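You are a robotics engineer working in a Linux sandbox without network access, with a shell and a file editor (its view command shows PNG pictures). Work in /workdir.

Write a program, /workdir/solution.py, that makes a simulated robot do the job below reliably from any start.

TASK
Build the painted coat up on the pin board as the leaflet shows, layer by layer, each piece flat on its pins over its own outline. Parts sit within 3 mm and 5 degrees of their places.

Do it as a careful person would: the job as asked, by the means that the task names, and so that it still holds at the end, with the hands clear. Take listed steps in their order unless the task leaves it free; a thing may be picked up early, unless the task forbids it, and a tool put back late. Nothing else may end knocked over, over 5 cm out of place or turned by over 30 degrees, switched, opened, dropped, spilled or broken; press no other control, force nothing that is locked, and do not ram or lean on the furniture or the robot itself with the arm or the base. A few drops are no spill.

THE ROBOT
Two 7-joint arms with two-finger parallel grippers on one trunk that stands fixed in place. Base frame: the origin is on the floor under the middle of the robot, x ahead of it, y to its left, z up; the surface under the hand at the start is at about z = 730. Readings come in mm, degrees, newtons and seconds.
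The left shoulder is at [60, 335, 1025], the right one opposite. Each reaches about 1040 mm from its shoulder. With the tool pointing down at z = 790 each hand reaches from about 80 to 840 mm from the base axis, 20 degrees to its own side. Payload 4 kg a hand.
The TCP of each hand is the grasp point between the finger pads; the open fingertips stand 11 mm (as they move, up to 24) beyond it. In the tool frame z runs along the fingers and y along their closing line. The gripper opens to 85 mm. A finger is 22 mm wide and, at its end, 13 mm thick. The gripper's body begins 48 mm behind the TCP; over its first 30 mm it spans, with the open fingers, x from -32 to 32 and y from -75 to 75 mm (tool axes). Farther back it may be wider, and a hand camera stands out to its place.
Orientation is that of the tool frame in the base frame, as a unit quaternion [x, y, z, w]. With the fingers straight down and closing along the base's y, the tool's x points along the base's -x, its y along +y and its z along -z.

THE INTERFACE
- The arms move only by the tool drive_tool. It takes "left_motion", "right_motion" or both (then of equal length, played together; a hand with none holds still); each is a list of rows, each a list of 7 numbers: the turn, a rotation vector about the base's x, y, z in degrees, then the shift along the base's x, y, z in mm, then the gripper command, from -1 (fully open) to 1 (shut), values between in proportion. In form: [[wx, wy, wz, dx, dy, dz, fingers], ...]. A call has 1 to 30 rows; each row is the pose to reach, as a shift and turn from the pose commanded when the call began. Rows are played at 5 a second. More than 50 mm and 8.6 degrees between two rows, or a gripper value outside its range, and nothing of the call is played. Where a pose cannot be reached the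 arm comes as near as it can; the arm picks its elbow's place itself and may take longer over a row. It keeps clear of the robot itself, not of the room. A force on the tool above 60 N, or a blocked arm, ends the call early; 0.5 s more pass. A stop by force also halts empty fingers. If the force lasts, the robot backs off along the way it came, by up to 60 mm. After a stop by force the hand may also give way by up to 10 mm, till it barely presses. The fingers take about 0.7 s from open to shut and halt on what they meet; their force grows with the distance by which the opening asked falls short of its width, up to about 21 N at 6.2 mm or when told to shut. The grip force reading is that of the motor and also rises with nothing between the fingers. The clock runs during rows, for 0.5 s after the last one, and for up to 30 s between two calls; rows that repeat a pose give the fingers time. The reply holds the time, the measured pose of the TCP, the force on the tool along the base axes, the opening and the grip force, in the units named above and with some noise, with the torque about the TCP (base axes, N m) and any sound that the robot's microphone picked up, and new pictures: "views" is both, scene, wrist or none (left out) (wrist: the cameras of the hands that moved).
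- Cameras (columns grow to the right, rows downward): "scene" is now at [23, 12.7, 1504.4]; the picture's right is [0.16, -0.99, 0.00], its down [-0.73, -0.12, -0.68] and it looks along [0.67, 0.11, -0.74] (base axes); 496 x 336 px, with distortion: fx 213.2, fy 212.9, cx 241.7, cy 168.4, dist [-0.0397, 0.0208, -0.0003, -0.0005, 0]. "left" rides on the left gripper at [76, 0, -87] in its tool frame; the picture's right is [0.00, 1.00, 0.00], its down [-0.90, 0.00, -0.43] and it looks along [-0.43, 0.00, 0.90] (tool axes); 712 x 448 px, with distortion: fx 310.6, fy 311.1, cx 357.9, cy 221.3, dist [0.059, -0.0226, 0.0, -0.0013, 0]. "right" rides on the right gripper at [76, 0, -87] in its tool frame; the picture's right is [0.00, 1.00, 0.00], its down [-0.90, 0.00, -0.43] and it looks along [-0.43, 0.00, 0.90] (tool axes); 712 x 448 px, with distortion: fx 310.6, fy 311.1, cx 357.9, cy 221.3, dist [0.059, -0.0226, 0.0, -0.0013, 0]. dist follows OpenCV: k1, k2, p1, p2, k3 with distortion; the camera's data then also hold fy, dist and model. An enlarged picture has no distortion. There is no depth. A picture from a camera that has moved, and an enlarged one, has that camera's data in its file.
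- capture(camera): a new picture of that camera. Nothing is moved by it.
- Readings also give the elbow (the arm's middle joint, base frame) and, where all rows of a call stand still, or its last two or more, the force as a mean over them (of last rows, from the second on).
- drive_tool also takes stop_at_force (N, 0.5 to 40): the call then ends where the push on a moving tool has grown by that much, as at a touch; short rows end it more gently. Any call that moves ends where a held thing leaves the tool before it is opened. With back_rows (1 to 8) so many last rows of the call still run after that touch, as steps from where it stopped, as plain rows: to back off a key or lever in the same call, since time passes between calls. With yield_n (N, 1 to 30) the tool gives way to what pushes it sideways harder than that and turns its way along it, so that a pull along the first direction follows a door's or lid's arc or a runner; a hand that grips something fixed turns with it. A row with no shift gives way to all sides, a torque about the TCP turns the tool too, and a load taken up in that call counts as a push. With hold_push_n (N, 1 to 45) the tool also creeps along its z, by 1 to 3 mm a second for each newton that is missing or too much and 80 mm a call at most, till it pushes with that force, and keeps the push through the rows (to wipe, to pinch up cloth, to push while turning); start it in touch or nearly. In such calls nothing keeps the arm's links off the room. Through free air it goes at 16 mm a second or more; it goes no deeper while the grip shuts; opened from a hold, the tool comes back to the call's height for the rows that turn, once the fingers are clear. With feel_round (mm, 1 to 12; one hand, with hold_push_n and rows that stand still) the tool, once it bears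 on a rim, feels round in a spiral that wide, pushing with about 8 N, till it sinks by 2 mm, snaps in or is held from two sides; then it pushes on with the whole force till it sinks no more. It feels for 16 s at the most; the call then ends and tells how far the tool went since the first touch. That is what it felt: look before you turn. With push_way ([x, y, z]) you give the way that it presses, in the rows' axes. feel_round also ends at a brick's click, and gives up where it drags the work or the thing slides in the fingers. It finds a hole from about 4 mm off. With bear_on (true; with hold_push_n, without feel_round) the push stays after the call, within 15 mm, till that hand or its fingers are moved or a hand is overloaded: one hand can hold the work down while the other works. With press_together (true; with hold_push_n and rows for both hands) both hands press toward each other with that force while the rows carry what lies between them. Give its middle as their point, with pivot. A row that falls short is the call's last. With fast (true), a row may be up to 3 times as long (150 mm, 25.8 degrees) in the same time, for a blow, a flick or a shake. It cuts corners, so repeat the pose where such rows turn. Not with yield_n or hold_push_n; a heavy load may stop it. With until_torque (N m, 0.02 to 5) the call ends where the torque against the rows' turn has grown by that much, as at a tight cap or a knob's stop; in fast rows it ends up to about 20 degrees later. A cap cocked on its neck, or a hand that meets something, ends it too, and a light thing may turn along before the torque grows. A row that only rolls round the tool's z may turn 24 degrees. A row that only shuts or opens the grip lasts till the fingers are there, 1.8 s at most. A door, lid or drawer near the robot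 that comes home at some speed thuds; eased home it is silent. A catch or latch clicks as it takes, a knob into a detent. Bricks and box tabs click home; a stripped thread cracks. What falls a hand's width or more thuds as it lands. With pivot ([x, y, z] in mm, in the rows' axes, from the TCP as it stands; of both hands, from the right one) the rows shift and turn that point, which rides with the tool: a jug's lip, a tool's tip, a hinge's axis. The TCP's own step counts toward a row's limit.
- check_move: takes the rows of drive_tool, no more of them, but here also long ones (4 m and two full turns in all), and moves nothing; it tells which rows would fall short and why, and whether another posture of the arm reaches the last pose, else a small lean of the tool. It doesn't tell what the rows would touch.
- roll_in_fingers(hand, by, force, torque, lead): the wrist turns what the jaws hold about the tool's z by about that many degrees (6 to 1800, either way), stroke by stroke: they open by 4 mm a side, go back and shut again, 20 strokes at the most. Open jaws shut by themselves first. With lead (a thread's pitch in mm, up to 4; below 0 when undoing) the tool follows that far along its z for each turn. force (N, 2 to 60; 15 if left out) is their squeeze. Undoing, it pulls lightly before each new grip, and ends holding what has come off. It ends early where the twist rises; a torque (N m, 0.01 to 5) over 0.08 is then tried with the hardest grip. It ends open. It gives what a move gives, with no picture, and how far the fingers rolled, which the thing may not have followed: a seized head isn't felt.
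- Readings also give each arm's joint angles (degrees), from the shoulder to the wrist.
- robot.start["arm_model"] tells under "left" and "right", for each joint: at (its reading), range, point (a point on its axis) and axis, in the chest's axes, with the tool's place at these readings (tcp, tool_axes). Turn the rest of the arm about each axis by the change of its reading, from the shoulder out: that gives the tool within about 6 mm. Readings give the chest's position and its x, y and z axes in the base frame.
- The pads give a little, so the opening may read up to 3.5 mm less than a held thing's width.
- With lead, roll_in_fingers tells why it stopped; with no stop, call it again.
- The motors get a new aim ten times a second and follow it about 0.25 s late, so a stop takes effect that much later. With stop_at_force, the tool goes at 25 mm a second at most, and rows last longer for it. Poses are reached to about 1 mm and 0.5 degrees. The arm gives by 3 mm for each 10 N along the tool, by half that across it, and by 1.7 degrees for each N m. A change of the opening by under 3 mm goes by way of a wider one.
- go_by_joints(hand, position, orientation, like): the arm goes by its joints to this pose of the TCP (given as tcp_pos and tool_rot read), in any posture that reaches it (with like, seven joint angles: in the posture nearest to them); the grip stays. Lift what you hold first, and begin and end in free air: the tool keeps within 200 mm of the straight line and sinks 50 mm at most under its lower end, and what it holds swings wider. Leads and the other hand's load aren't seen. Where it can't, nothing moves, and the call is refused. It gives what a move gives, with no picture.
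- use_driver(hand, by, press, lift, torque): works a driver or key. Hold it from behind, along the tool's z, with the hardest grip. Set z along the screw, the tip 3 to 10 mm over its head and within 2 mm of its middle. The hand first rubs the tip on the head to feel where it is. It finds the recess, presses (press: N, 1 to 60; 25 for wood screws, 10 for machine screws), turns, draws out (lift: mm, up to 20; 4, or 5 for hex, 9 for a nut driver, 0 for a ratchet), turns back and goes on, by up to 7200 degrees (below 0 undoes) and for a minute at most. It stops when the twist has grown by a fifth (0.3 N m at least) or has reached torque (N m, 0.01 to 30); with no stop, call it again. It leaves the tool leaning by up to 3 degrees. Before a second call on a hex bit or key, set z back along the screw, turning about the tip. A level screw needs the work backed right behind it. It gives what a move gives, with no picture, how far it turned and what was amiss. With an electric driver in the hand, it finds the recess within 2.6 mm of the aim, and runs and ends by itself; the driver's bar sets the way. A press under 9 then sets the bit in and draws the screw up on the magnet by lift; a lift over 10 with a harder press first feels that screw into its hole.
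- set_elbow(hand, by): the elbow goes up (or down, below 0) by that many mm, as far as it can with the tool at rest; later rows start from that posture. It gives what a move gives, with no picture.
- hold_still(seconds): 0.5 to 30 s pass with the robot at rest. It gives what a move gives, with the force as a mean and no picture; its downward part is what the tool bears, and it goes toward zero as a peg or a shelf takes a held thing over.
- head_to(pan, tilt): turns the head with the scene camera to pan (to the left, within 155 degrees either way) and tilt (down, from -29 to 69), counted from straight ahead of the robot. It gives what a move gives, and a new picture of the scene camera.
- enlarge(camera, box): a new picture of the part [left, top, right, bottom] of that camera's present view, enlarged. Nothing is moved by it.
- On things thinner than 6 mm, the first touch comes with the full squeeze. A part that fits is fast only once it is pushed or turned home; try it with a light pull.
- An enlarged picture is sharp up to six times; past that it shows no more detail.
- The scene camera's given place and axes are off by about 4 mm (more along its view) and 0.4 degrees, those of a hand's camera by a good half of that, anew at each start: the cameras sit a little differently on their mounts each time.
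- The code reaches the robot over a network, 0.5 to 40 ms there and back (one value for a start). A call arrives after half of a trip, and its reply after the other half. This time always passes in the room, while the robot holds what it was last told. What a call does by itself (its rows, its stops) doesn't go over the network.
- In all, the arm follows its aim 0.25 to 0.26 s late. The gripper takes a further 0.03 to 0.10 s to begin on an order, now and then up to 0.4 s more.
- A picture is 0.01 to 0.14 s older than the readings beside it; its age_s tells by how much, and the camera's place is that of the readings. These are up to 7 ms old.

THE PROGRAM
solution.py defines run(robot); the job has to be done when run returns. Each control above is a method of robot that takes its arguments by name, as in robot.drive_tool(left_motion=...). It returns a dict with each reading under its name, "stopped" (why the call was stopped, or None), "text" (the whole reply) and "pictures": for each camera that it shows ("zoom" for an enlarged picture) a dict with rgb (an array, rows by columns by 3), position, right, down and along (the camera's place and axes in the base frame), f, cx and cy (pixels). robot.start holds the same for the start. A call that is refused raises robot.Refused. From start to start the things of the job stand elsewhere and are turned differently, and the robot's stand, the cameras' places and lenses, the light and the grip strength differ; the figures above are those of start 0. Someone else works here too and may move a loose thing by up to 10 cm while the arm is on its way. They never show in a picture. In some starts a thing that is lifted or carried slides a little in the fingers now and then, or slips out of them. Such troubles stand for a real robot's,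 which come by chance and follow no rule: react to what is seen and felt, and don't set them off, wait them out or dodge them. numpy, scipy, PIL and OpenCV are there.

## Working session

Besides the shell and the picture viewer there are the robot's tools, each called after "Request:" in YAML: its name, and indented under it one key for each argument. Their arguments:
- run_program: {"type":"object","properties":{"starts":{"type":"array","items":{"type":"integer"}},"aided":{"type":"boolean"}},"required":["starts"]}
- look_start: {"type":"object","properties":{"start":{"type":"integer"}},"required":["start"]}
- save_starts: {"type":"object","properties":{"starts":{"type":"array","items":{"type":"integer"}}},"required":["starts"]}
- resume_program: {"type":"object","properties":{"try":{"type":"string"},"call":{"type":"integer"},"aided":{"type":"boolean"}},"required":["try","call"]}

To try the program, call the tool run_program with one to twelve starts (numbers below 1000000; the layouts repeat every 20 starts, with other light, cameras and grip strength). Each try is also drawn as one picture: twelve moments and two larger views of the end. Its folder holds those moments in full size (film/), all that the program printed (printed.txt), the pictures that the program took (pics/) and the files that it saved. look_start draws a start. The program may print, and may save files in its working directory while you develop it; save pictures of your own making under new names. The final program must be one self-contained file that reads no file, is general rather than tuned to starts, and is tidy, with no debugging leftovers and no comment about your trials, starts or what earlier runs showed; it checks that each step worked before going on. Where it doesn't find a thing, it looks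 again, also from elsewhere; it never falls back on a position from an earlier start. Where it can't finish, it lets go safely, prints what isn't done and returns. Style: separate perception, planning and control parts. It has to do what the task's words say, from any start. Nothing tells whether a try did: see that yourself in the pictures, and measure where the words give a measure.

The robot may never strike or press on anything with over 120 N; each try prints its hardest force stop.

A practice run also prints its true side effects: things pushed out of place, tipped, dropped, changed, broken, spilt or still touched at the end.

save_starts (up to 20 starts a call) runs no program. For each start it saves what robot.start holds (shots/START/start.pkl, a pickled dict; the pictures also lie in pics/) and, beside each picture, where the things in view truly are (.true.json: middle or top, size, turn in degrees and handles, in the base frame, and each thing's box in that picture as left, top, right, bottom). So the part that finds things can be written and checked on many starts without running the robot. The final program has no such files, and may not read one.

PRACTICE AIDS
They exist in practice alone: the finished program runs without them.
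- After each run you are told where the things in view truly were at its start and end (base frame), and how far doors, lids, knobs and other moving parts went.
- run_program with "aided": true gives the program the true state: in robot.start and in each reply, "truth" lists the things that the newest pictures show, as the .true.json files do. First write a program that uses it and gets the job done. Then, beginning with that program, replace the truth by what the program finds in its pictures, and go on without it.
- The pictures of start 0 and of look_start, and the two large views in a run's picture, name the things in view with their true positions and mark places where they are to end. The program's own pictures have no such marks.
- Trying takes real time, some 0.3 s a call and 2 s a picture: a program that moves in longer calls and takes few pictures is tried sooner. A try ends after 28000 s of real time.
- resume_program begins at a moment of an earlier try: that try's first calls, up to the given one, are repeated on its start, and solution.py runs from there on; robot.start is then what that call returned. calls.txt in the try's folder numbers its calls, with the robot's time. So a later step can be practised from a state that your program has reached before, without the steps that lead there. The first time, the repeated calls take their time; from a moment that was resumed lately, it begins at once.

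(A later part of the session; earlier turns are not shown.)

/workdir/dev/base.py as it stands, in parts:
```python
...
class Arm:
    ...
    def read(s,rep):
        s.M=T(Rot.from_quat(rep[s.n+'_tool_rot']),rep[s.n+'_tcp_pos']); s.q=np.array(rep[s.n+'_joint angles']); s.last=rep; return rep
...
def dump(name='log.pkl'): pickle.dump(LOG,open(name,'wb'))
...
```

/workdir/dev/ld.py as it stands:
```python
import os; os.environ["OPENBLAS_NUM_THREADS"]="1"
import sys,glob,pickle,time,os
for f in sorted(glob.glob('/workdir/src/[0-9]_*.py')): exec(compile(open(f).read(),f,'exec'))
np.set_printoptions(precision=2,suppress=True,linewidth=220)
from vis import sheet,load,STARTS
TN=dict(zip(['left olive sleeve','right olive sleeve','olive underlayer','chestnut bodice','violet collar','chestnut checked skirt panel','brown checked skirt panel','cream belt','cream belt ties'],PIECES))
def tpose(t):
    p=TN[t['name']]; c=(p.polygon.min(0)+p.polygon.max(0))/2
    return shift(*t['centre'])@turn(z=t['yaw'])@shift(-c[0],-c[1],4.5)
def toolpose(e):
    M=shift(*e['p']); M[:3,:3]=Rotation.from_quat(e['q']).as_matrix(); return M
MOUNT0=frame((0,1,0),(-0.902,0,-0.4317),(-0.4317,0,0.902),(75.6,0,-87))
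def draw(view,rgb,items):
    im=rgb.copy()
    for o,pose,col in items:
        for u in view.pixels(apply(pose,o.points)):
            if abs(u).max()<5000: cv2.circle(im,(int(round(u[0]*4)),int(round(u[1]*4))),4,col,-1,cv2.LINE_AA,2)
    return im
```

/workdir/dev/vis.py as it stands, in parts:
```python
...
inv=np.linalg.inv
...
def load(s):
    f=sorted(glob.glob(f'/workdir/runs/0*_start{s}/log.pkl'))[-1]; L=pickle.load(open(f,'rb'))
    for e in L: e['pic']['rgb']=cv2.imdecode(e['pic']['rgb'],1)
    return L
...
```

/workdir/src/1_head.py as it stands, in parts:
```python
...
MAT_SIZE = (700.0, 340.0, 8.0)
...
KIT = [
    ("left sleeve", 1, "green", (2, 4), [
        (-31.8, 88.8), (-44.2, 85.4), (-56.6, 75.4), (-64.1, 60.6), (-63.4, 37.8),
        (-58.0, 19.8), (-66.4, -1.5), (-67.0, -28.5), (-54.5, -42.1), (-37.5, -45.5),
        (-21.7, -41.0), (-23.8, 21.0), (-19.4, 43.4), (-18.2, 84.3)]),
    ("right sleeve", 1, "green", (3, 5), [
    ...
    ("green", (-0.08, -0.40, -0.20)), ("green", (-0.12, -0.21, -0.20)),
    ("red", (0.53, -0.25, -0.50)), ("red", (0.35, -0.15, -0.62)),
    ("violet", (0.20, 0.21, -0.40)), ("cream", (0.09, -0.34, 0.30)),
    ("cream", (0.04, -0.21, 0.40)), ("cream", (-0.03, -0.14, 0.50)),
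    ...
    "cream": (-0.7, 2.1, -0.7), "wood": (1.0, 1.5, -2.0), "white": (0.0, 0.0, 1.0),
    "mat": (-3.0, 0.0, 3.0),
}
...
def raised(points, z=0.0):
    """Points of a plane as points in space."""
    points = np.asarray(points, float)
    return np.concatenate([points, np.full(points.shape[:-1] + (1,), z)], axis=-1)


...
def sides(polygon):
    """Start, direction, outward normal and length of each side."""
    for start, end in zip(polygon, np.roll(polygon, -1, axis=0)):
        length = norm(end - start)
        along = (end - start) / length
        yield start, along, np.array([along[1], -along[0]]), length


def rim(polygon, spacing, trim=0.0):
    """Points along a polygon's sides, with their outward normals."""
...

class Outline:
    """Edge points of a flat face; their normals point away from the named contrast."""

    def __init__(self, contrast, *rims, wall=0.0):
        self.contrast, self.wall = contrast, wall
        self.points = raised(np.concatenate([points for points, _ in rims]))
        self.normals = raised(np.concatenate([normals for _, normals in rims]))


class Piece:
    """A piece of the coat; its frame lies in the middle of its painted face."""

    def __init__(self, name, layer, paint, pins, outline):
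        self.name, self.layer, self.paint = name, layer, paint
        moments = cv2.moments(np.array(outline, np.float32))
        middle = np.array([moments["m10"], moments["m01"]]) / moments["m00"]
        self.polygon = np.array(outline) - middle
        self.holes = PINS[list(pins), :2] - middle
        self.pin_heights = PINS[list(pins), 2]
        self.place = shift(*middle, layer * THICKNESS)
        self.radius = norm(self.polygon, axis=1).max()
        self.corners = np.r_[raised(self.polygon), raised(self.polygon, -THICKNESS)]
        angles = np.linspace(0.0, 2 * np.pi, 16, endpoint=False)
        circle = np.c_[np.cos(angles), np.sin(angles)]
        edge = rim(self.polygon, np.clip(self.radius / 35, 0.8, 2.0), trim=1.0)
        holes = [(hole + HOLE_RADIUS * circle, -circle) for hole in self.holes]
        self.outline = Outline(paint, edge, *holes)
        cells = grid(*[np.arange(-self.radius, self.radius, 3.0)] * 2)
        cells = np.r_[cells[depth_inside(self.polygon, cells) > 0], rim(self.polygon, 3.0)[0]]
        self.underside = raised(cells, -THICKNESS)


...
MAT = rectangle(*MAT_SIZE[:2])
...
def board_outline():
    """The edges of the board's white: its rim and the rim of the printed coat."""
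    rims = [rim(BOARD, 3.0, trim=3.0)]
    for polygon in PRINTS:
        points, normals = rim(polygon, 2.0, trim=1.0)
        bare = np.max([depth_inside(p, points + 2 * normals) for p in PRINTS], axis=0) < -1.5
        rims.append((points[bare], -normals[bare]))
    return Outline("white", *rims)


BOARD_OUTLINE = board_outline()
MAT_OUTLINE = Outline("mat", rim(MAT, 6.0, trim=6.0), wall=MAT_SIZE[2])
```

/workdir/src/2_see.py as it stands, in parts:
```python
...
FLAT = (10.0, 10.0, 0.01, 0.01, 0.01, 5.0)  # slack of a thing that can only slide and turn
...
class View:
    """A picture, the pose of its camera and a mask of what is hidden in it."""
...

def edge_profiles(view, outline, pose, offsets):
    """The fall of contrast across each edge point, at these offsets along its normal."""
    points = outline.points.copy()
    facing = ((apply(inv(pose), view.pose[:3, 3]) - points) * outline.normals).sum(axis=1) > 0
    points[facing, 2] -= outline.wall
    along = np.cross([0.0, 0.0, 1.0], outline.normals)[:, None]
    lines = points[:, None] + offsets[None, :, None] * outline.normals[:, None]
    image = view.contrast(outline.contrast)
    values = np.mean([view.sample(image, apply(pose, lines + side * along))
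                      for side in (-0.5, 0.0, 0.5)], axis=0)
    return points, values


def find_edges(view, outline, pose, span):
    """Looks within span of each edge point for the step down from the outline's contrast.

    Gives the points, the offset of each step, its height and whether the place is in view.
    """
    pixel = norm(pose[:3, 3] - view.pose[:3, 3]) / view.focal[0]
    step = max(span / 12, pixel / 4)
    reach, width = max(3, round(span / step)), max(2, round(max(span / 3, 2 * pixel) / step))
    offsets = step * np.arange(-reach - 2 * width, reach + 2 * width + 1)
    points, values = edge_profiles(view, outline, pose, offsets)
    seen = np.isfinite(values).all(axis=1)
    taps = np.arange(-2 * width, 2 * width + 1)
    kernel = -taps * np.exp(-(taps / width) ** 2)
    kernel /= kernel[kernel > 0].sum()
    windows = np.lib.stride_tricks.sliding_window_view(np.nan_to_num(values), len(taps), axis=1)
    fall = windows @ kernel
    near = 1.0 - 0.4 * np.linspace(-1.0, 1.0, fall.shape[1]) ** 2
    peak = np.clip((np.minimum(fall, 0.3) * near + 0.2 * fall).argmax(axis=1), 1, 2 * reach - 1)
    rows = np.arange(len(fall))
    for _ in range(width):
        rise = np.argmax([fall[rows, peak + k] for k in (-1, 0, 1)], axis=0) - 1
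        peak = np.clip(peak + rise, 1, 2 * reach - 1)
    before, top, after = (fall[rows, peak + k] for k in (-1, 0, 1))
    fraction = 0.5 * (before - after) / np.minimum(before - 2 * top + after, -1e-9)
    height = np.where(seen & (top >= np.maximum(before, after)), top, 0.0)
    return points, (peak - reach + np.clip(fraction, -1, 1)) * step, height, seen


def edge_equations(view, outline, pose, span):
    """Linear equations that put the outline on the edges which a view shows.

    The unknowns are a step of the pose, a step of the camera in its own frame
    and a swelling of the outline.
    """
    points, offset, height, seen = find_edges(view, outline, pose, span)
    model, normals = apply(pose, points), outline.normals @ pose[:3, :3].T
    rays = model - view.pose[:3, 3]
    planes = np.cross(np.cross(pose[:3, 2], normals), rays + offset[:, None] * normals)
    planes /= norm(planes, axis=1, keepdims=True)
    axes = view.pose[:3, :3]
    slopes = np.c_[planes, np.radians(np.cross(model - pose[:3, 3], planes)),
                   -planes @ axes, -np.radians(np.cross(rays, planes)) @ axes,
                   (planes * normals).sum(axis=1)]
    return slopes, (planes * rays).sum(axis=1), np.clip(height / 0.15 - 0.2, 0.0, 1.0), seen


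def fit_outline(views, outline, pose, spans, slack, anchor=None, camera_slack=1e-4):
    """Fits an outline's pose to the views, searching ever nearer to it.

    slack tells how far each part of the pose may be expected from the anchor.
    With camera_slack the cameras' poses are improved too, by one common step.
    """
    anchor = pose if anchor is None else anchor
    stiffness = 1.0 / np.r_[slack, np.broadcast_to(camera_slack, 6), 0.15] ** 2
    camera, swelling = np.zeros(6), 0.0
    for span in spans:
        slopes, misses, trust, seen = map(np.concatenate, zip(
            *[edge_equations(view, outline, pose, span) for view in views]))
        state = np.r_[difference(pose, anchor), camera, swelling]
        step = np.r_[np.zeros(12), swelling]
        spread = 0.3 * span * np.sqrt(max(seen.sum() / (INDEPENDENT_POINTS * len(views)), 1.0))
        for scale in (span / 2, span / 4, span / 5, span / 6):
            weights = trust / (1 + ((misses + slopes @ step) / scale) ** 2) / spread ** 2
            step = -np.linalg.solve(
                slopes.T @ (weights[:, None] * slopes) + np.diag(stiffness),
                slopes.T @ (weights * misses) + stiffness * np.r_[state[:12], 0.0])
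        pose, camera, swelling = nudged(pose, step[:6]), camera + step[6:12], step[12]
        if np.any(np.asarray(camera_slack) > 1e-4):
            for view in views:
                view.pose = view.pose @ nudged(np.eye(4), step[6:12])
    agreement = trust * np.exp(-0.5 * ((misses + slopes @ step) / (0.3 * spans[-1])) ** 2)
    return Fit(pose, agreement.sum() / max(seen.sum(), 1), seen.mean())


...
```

View /workdir/dev/a.png

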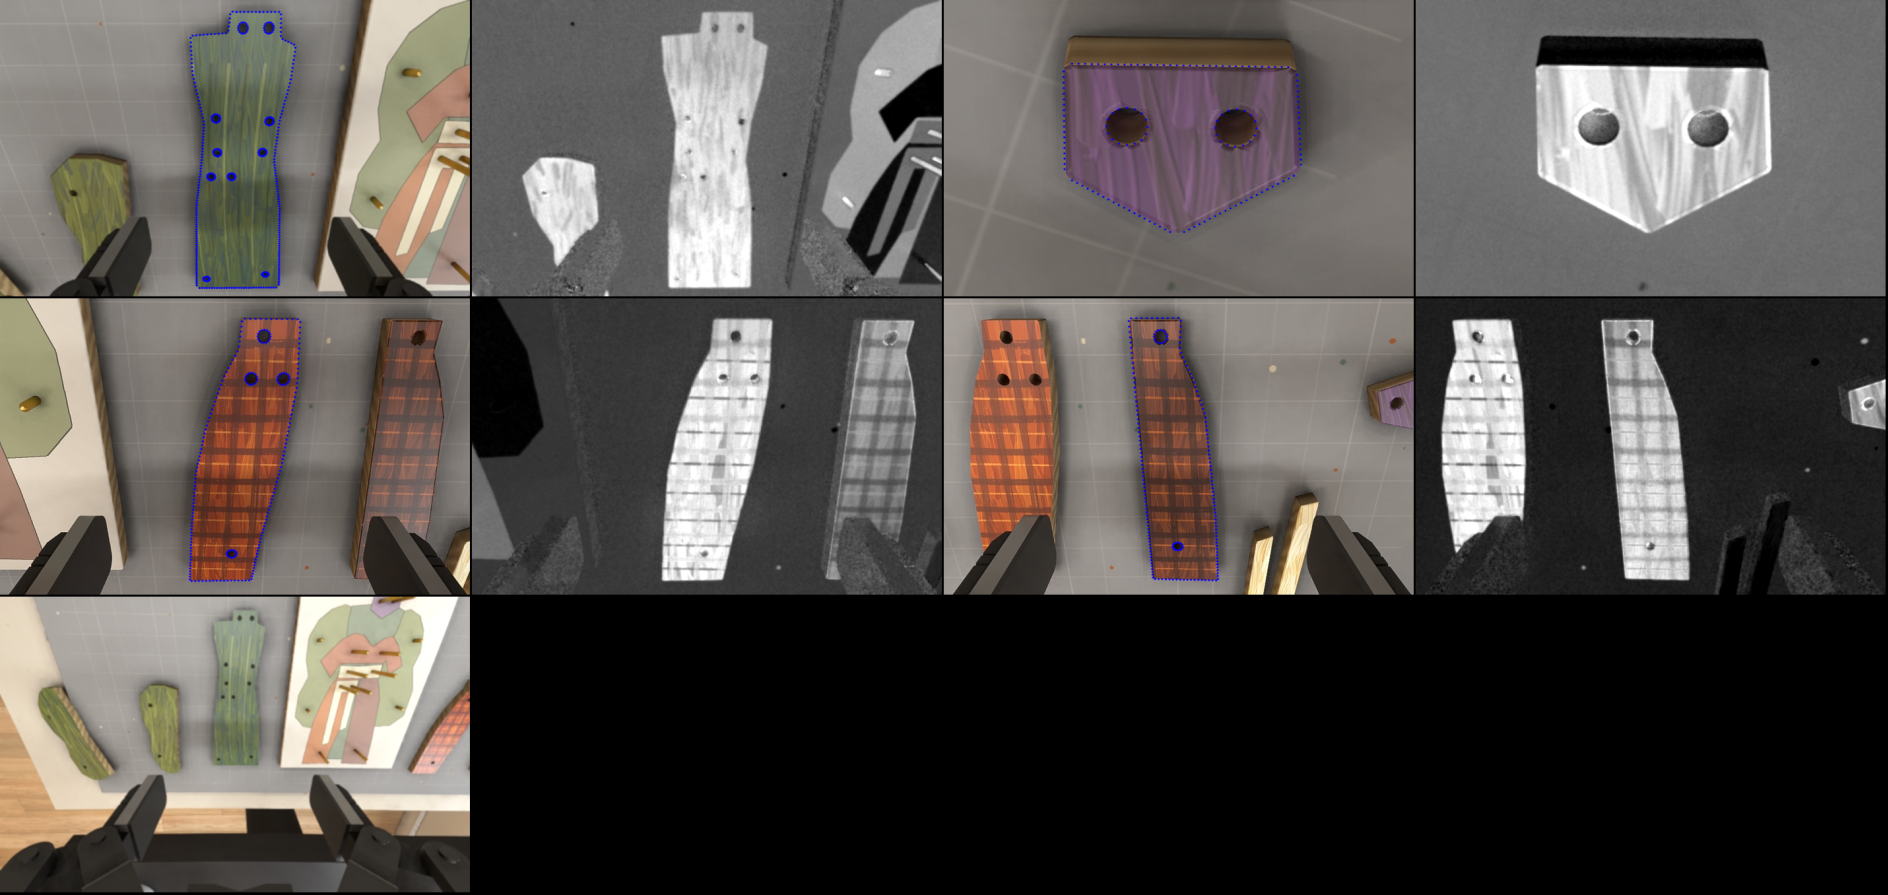

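```bash
cd /workdir/src; python - <<'E'
s=open('1_head.py').read()
a=s.index("class Outline:"); b=s.index("class Piece:")
s=s[:a]+'''class Edges:
    """Edge points of a flat face; the contrast falls along their normals.

    An outline is a list of such edges. Where a wall under the face looks like
    the face, its foot is the edge on the side toward the camera.
    """

    def __init__(self, contrast, rims, wall=0.0):
        self.contrast, self.wall = contrast, wall
        self.points = raised(np.concatenate([points for points, _ in rims]))
        self.normals = raised(np.concatenate([normals for _, normals in rims]))


'''+s[b:]
s=s.replace("self.outline = Outline(paint, edge, *holes)","self.outline = [Edges(paint, [edge]), Edges(\"light\", holes)]")
s=s.replace('return Outline("white", *rims)','return [Edges("white", rims)]').replace('Outline("mat", rim(MAT, 6.0, trim=6.0), wall=MAT_SIZE[2])','[Edges("mat", [rim(MAT, 6.0, trim=6.0)], wall=MAT_SIZE[2])]')
s=s.replace('"mat": (-3.0, 0.0, 3.0),','"mat": (-3.0, 0.0, 3.0), "light": (0.15, 0.15, 0.15),')
s=s.replace('16, endpoint','12, endpoint')
s=s.replace('''    ("red", (0.53, -0.25, -0.50)), ("red", (0.35, -0.15, -0.62)),
''','''    ("green", (-0.09, -0.10, -0.10)), ("red", (0.53, -0.25, -0.50)),
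    ("red", (0.35, -0.15, -0.62)), ("red", (0.24, -0.08, -0.30)),
''')
open('1_head.py','w').write(s)
s=open('2_see.py').read()
a=s.index("def edge_profiles"); b=s.index("def fit_outline")
s=s[:a]+s[a:b].replace("outline.","edges.").replace("view, outline,","view, edges,").replace("the outline's contrast","the edges' contrast").replace("put the outline on the edges which a view shows","put a model's edges on those which a view shows")+s[b:]
s=s.replace("edge_equations(view, outline, pose, span) for view in views]","edge_equations(view, edges, pose, span) for view in views for edges in outline]")
s=s.replace("np.broadcast_to(camera_slack, 6), 0.15]","np.broadcast_to(camera_slack, 6), 0.05]")
open('2_see.py','w').write(s)
E
cd ../dev; sed -i 's/for u in view.pixels(apply(pose,o.points))/for u in view.pixels(apply(pose,np.concatenate([e.points for e in o])))/' ld.py; cat > t11.py <<'E'
from ld import *
D=pickle.load(open('flat.pkl','rb')); new={}
for (name,layer,paint,pins,poly) in KIT:
    poly=np.array(poly); vs=[]
    for s,n,kk,pic,cp,hid,pose,tint in D:
        if n==name and (kk=='B' or s%2): v=View(pic,cp,tint); v.hidden=hid; vs.append([v,pose@inv(Piece(name,layer,paint,pins,poly).place),kk])
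    for it in range(3):
        p=Piece(name,layer,paint,pins,poly); mid=p.place[:2,3]; O=[];H=[]
        for w in vs:
            f=fit_outline([w[0]],p.outline[:1],w[1]@p.place,(1,1),FLAT); w[1]=f.pose@inv(p.place)
            _,off,h,_=find_edges(w[0],p.outline[0],f.pose,1.); O.append(np.where(h>.08,off,np.nan))
            _,off,h,_=find_edges(w[0],p.outline[1],f.pose,1.); H.append(np.where(h>.08,off,np.nan))
        med=np.nanmedian(O,0); P=p.outline[0].points[:,:2]; N=p.outline[0].normals[:,:2]; lines=[]
        for k,(A,t,nn,ln) in enumerate(sides(p.polygon)):
            S=(P-A)@t/ln; m=(N@nn>.99999)&(abs((P-A)@nn)<.01)&(S>0)&(S<1)&np.isfinite(med); c=np.zeros(2)
            if m.sum()>1:
                c=np.linalg.lstsq(np.r_[np.c_[1-S[m],S[m]],[[.2,-.2]]],np.r_[med[m],0],rcond=None)[0]; r=med[m]-c[0]*(1-S[m])-c[1]*S[m]
                if it==2 and abs(r).max()>.2: print('   ',name,k,A+mid,r[::max(1,len(r)//14)])
            lines.append((nn,c))
        poly=np.array([poly[k]+np.linalg.lstsq(np.r_[[lines[k-1][0],lines[k][0]],np.eye(2)*.08],[lines[k-1][1][1],lines[k][1][0],0,0],rcond=None)[0] for k in range(len(poly))])
        hm=np.nanmedian(H,0).reshape(-1,12); hn=p.outline[1].normals[:12,:2]; hs=[]
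        for row in hm:
            m=np.isfinite(row); hs.append(np.linalg.lstsq(np.c_[hn,np.ones(12)][m],row[m],rcond=None)[0])
        hs=np.array(hs)
    print(name,len(vs),'moved',abs(poly-np.array([k for k in KIT if k[0]==name][0][4])).max().round(2),'holes dx dy dr',hs.round(2).tolist(),'valid',np.isfinite(H).mean().round(2),'sd',np.nanmedian(np.nanstd(H,0)).round(2),np.nanmedian(np.nanstd(O,0)).round(2))
    new[name]=(poly,hs)
pickle.dump(new,open('poly2.pkl','wb'))
E
python t11.py 2>&1 | grep -v -i -e warn -e '^  [a-z]'
```

```text
    left sleeve 10 [-21.78 -40.82] [-0.21 -0.03 -0.09 -0.03  0.01 -0.    0.08  0.09  0.12  0.12  0.13  0.04  0.   -0.06 -0.13 -0.14]
left sleeve 14 moved 0.39 holes dx dy dr [[0.03, 0.03, 0.02], [-0.02, -0.02, 0.09]] valid 0.99 sd 0.16 0.07
    right sleeve 2 [23.39 37.9 ] [ 0.23  0.14  0.05 -0.09 -0.23 -0.26 -0.08 -0.06 -0.02  0.01  0.14  0.15  0.12  0.08 -0.    0.01  0.01  0.06  0.   -0.11]
right sleeve 28 moved 1.69 holes dx dy dr [[0.09, -0.05, 0.02], [0.04, -0.02, 0.13]] valid 1.0 sd 0.18 0.06
    underlayer 5 [-23.3   21.89] [-0.22 -0.24 -0.04 -0.03 -0.01  0.14  0.15  0.18  0.2   0.17  0.12 -0.02 -0.03  0.03 -0.02 -0.07 -0.19 -0.14]
underlayer 29 moved 1.46 holes dx dy dr [[0.01, 0.03, 0.09], [0.05, -0.01, 0.09], [0.04, -0.01, 0.13], [0.0, -0.02, 0.16], [0.06, 0.01, 0.21], [-0.03, 0.02, 0.23], [0.02, 0.02, 0.24], [-0.01, 0.04, 0.25], [0.01, 0.0, 0.35], [-0.04, -0.05, 0.26]] valid 1.0 sd 0.17 0.1
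bodice 26 moved 0.39 holes dx dy dr [[-0.05, -0.01, -0.04], [-0.02, 0.14, -0.11]] valid 0.93 sd 0.34 0.05
collar 27 moved 0.17 holes dx dy dr [[-0.02, -0.04, 0.06], [-0.0, -0.03, 0.05]] valid 1.0 sd 0.12 0.02
    chestnut skirt panel 8 [-12.01 -72.02] [-0.11 -0.23 -0.09  0.12  0.13  0.13  0.04  0.09 -0.07 -0.1   0.16  0.13 -0.    0.18 -0.03 -0.04 -0.08 -0.15 -0.14 -0.01 -0.    0.08]
chestnut skirt panel 27 moved 1.13 holes dx dy dr [[-0.12, -0.15, 0.04], [-0.11, -0.12, 0.08], [-0.13, -0.1, 0.07], [-0.07, -0.12, 0.13]] valid 0.99 sd 0.09 0.06
    brown skirt panel 3 [ 41.09 -98.14] [-0.24 -0.1   0.    0.07  0.09  0.11  0.03 -0.05  0.1   0.1   0.08  0.09 -0.02 -0.03 -0.06 -0.08 -0.02 -0.05 -0.03  0.01]
brown skirt panel 25 moved 0.67 holes dx dy dr [[0.26, -0.22, -0.26], [0.19, 0.03, 0.01]] valid 0.98 sd 0.32 0.08
belt 25 moved 0.17 holes dx dy dr [[0.0, -0.02, 0.02], [-0.01, 0.01, 0.03]] valid 1.0 sd 0.03 0.02
    belt ties 0 [-24.01  15.52] [-0.33  0.02  0.09  0.04  0.01 -0.01  0.    0.    0.02  0.02 -0.04 -0.   -0.   -0.03  0.  ]
    belt ties 6 [  0.49 -43.73] [-0.08 -0.02 -0.    0.01 -0.02 -0.05  0.04  0.02  0.01  0.02  0.02 -0.    0.01  0.06  0.03  0.03  0.    0.02 -0.01 -0.01 -0.22]
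belt ties 17 moved 0.18 holes dx dy dr [[0.03, -0.03, 0.08], [0.03, -0.06, 0.09]] valid 1.0 sd 0.08 0.04
```

```bash
cd /workdir; ls; ls src dev runs | head -100; cat src/1_head.py
```

```text
dev
pics
runs
shots
solution.py
src
start0
dev:
a.png
b.png
b1.pkl
b1.py
b2.pkl
b2.py
b3.py
base.py
c1.pkl
c1.py
c2.pkl
c2.py
c3.pkl
c3.py
c3b.pkl
c4.pkl
c4.py
c5.pkl
c5.py
c6.py
cal.pkl
flat.pkl
ld.py
o0.txt
o1.txt
ortho.png
poly2.pkl
scenes.png
survey.pkl
t0.py
t1.py
t10.py
t11.py
t2.py
t3.py
t4.py
t5.py
t6.py
t7.py
t8.py
t9.py
vis.py

runs:
002_start1
003_start0
004_start10
005_start10
006_start10
007_start23
007_start37
008_start23
008_start37
009_start20
009_start21
009_start22
009_start24
009_start25
009_start26
009_start27
009_start28
009_start29
010_start31
010_start32
010_start33
010_start34
010_start35
010_start36
010_start38
010_start39

src:
1_head.py
2_see.py
"""Builds the painted coat on the pin board, layer by layer.

Sections: the kit, geometry, perception, planning, control. Lengths are in mm
and angles in degrees; a pose is a 4 x 4 matrix.
"""
from collections import namedtuple

import cv2
import numpy as np
from numpy.linalg import inv, norm
from scipy.spatial.transform import Rotation

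# ----------------------------------------------------------------------------
# The kit, as the leaflet and the print on the board show it.
# Board frame: origin in the middle of the top face, y toward the collar.
# ----------------------------------------------------------------------------

TABLE_HEIGHT = 730.0
MAT_SIZE = (700.0, 340.0, 8.0)
BOARD_SIZE = (155.8, 209.9, 12.0)
BOARD_MIDDLE = (0.25, 0.1)
LEAFLET_SIZE, LEAFLET_LEAN = (420.0, 297.0), 27.0
THICKNESS, HOLE_RADIUS, PIN_RADIUS = 9.0, 2.45, 2.0

# x, y and height of each pin.
PINS = np.array([
    (1.29, 90.82, 29), (14.21, 90.83, 29), (-53.28, 57.07, 11), (47.96, 55.91, 11),
    (-53.33, -19.41, 11), (54.71, -16.09, 11), (-13.93, 45.81, 29), (17.01, 44.14, 29),
    (-13.95, 25.0, 38), (13.64, 24.99, 38), (-18.46, 8.69, 38), (-5.5, 8.67, 38),
    (-26.27, -80.24, 29), (19.81, -75.73, 29)])

# Name, layer, paint, pins and outline of each piece, in the order of building.
KIT = [
    ("left sleeve", 1, "green", (2, 4), [
        (-31.8, 88.8), (-44.2, 85.4), (-56.6, 75.4), (-64.1, 60.6), (-63.4, 37.8),
        (-58.0, 19.8), (-66.4, -1.5), (-67.0, -28.5), (-54.5, -42.1), (-37.5, -45.5),
        (-21.7, -41.0), (-23.8, 21.0), (-19.4, 43.4), (-18.2, 84.3)]),
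    ("right sleeve", 1, "green", (3, 5), [
        (34.4, 84.2), (20.8, 80.8), (23.4, 39.2), (20.8, -38.7), (36.9, -42.1), (53.6, -41.0),
        (67.2, -27.3), (66.7, 2.6), (57.1, 28.9), (59.2, 43.5), (54.9, 64.7), (45.7, 78.6)]),
    ("underlayer", 2, "green", (0, 1, 6, 7, 8, 9, 10, 11, 12, 13), [
        (-4.8, 97.7), (-6.2, 88.7), (-25.2, 87.5), (-25.6, 70.0), (-20.9, 43.3), (-23.5, 21.2),
        (-29.4, -13.5), (-34.7, -88.2), (-33.4, -90.2), (30.0, -90.1), (31.3, -88.1),
        (26.8, -14.6), (21.0, 19.6), (22.6, 43.5), (27.2, 65.8), (28.4, 83.0), (20.5, 86.3),
        (19.8, 97.6)]),
    ("bodice", 3, "red", (6, 7), [
        (-16.2, 63.4), (-27.7, 58.3), (-47.4, 36.8), (-32.7, 18.1), (-24.4, 33.2), (23.2, 33.3),
        (25.3, 36.3), (33.1, 21.2), (44.9, 31.1), (33.5, 51.5), (24.5, 60.5), (15.8, 58.0),
        (6.4, 50.4), (-6.2, 61.8)]),
    ("collar", 3, "violet", (0, 1), [
        (-6.1, 98.8), (-6.2, 84.0), (7.5, 76.0), (22.3, 85.1), (21.0, 98.8)]),
    ("chestnut skirt panel", 3, "red", (8, 10, 11, 12), [
        (-22.4, 31.3), (-23.6, 20.2), (-29.8, 8.8), (-37.3, -12.2), (-42.5, -34.1),
        (-45.8, -64.2), (-48.4, -98.4), (-16.0, -97.9), (-12.1, -71.7), (-3.9, -29.9),
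        (0.2, 6.1), (-0.5, 31.2)]),
    ("brown skirt panel", 3, "red", (9, 13), [
        (1.7, 31.6), (3.8, -23.1), (6.8, -97.2), (41.2, -98.2), (38.3, -58.4), (31.8, -6.7),
        (26.5, 8.2), (21.1, 19.8), (21.5, 31.7)]),
    ("belt", 4, "cream", (8, 9), [
        (-23.6, 31.8), (-23.6, 18.2), (0.0, 17.6), (23.3, 18.2), (22.7, 32.4), (-1.1, 30.7)]),
    ("belt ties", 4, "cream", (10, 11), [
        (-24.1, 15.5), (-26.2, -68.5), (-17.6, -65.6), (-14.8, 1.8), (-8.0, 1.8), (-7.7, -47.9),
        (0.6, -43.8), (0.8, 15.5)]),
]

# Colours as (log R/G, log B/G, log G), counted from the colour of the mat.
COLOURS = [
    ("green", (-0.08, -0.40, -0.20)), ("green", (-0.12, -0.21, -0.20)),
    ("green", (-0.09, -0.10, -0.10)), ("red", (0.53, -0.25, -0.50)),
    ("red", (0.35, -0.15, -0.62)), ("red", (0.24, -0.08, -0.30)),
    ("violet", (0.20, 0.21, -0.40)), ("cream", (0.09, -0.34, 0.30)),
    ("cream", (0.04, -0.21, 0.40)), ("cream", (-0.03, -0.14, 0.50)),
    ("wood", (0.15, -0.27, 0.10)), ("other", (0.20, -0.35, -0.70)),
    ("mat", (0.0, 0.0, 0.0)), ("table", (0.04, -0.08, 0.20)),
    ("other", (0.02, -0.04, -0.70)), ("other", (0.01, -0.03, 0.47)),
]

# Weights on log R, G, B that are higher on a surface than on what lies around it.
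CONTRASTS = {
    "green": (-2.0, 3.0, -1.0), "red": (2.0, -3.0, 1.0), "violet": (0.5, -2.5, 2.0),
    "cream": (-0.7, 2.1, -0.7), "wood": (1.0, 1.5, -2.0), "white": (0.0, 0.0, 1.0),
    "mat": (-3.0, 0.0, 3.0), "light": (0.15, 0.15, 0.15),
}


# ----------------------------------------------------------------------------
# Geometry
# ----------------------------------------------------------------------------

def shift(x=0.0, y=0.0, z=0.0):
    pose = np.eye(4)
    pose[:3, 3] = x, y, z
    return pose


def turn(x=0.0, y=0.0, z=0.0):
    """The pose that turns by this rotation vector."""
    pose = np.eye(4)
    pose[:3, :3] = cv2.Rodrigues(np.radians([x, y, z]))[0]
    return pose


def frame(x_axis, y_axis, z_axis, origin):
    pose = shift(*origin)
    pose[:3, :3] = Rotation.from_matrix(np.array([x_axis, y_axis, z_axis]).T).as_matrix()
    return pose


def at(pose, origin):
    """The same orientation at another place."""
    return shift(*(np.asarray(origin) - pose[:3, 3])) @ pose


def apply(pose, points):
    return np.asarray(points) @ pose[:3, :3].T + pose[:3, 3]


def rotation_vector(pose):
    return Rotation.from_matrix(pose[:3, :3]).as_rotvec(degrees=True)


def difference(pose, start):
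    """Shift and turn, about the parent's axes, that lead from start to pose."""
    return np.r_[pose[:3, 3] - start[:3, 3], rotation_vector(pose @ inv(start))]


def nudged(pose, step):
    return at(turn(*step[3:]) @ pose, pose[:3, 3] + step[:3])


def wrap(angle):
    return (angle + 180.0) % 360.0 - 180.0


def heading(pose):
    return np.degrees(np.arctan2(pose[1, 0] - pose[0, 1], pose[0, 0] + pose[1, 1]))


def tilt(pose):
    return np.degrees(np.arccos(np.clip(pose[2, 2], -1.0, 1.0)))


def levelled(pose):
    return at(turn(z=heading(pose)), pose[:3, 3])


def raised(points, z=0.0):
    """Points of a plane as points in space."""
    points = np.asarray(points, float)
    return np.concatenate([points, np.full(points.shape[:-1] + (1,), z)], axis=-1)


def rectangle(width, height):
    return np.array([(-1, -1), (1, -1), (1, 1), (-1, 1)]) * [width / 2, height / 2]


def grid(*axes):
    return np.stack(np.meshgrid(*axes, indexing="ij"), axis=-1).reshape(-1, len(axes))


def sides(polygon):
    """Start, direction, outward normal and length of each side."""
    for start, end in zip(polygon, np.roll(polygon, -1, axis=0)):
        length = norm(end - start)
        along = (end - start) / length
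        yield start, along, np.array([along[1], -along[0]]), length


def rim(polygon, spacing, trim=0.0):
    """Points along a polygon's sides, with their outward normals."""
    points, normals = [], []
    for start, along, normal, length in sides(polygon):
        if length > 2.5 * trim:
            steps = np.linspace(trim, length - trim, max(2, int(length / spacing) + 1))
            points.append(start + steps[:, None] * along)
            normals.append(np.tile(normal, (len(steps), 1)))
    return np.concatenate(points), np.concatenate(normals)


def depth_inside(polygon, points):
    """How far each point lies inside a polygon (below 0: outside)."""
    contour = np.asarray(polygon, np.float32)
    return np.array([cv2.pointPolygonTest(contour, (float(p[0]), float(p[1])), True)
                     for p in points])


def fill(image, polygon, value):
    cv2.fillPoly(image, [np.round(np.clip(polygon, -1e4, 1e4) * 16).astype(np.int32)],
                 value, shift=4)


def box(xs, ys, zs):
    return grid(*[np.array(ends, float) for ends in (xs, ys, zs)])


def fingertip(opening):
    """How far the fingertips stand beyond the TCP."""
    return np.sqrt(57.15 ** 2 - (opening / 2 - 5.5) ** 2) - 32.9


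def hand_blocks(opening):
    """The hand as boxes in the tool frame: pads, fingers, links, then the rest."""
    tip, half = fingertip(opening), opening / 2
    paired = [((-11, 11), (half, half + 7), (tip - 37, tip)),
              ((-10, 10), (half + 7, half + 13.5), (tip - 37, tip - 6)),
              ((-15, 15), (half, half + 32), (tip - 56, tip - 37)),
              ((-20, 20), (half, 75), (-85, -33))]
    blocks = [box(xs, side * np.array(ys), zs) for xs, ys, zs in paired for side in (1, -1)]
    return blocks + [box((-20, 20), (-half - 1, half + 1), (-80, -46)),
                     box((-62, 100), (-25, 25), (-125, -78)),
                     box((-50, 50), (-50, 50), (-300, -85))]


class Edges:
    """Edge points of a flat face; the contrast falls along their normals.

    An outline is a list of such edges. Where a wall under the face looks like
    the face, its foot is the edge on the side toward the camera.
    """

    def __init__(self, contrast, rims, wall=0.0):
        self.contrast, self.wall = contrast, wall
        self.points = raised(np.concatenate([points for points, _ in rims]))
        self.normals = raised(np.concatenate([normals for _, normals in rims]))


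class Piece:
    """A piece of the coat; its frame lies in the middle of its painted face."""

    def __init__(self, name, layer, paint, pins, outline):
        self.name, self.layer, self.paint = name, layer, paint
        moments = cv2.moments(np.array(outline, np.float32))
        middle = np.array([moments["m10"], moments["m01"]]) / moments["m00"]
        self.polygon = np.array(outline) - middle
        self.holes = PINS[list(pins), :2] - middle
        self.pin_heights = PINS[list(pins), 2]
        self.place = shift(*middle, layer * THICKNESS)
        self.radius = norm(self.polygon, axis=1).max()
        self.corners = np.r_[raised(self.polygon), raised(self.polygon, -THICKNESS)]
        angles = np.linspace(0.0, 2 * np.pi, 12, endpoint=False)
        circle = np.c_[np.cos(angles), np.sin(angles)]
        edge = rim(self.polygon, np.clip(self.radius / 35, 0.8, 2.0), trim=1.0)
        holes = [(hole + HOLE_RADIUS * circle, -circle) for hole in self.holes]
        self.outline = [Edges(paint, [edge]), Edges("light", holes)]
        cells = grid(*[np.arange(-self.radius, self.radius, 3.0)] * 2)
        cells = np.r_[cells[depth_inside(self.polygon, cells) > 0], rim(self.polygon, 3.0)[0]]
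        self.underside = raised(cells, -THICKNESS)


PIECES = [Piece(*entry) for entry in KIT]
BOARD = rectangle(*BOARD_SIZE[:2]) + BOARD_MIDDLE
MAT = rectangle(*MAT_SIZE[:2])
PRINTS = [piece.polygon + piece.place[:2, 3] for piece in PIECES]


def board_outline():
    """The edges of the board's white: its rim and the rim of the printed coat."""
    rims = [rim(BOARD, 3.0, trim=3.0)]
    for polygon in PRINTS:
        points, normals = rim(polygon, 2.0, trim=1.0)
        bare = np.max([depth_inside(p, points + 2 * normals) for p in PRINTS], axis=0) < -1.5
        rims.append((points[bare], -normals[bare]))
    return [Edges("white", rims)]


BOARD_OUTLINE = board_outline()
MAT_OUTLINE = [Edges("mat", [rim(MAT, 6.0, trim=6.0)], wall=MAT_SIZE[2])]
```

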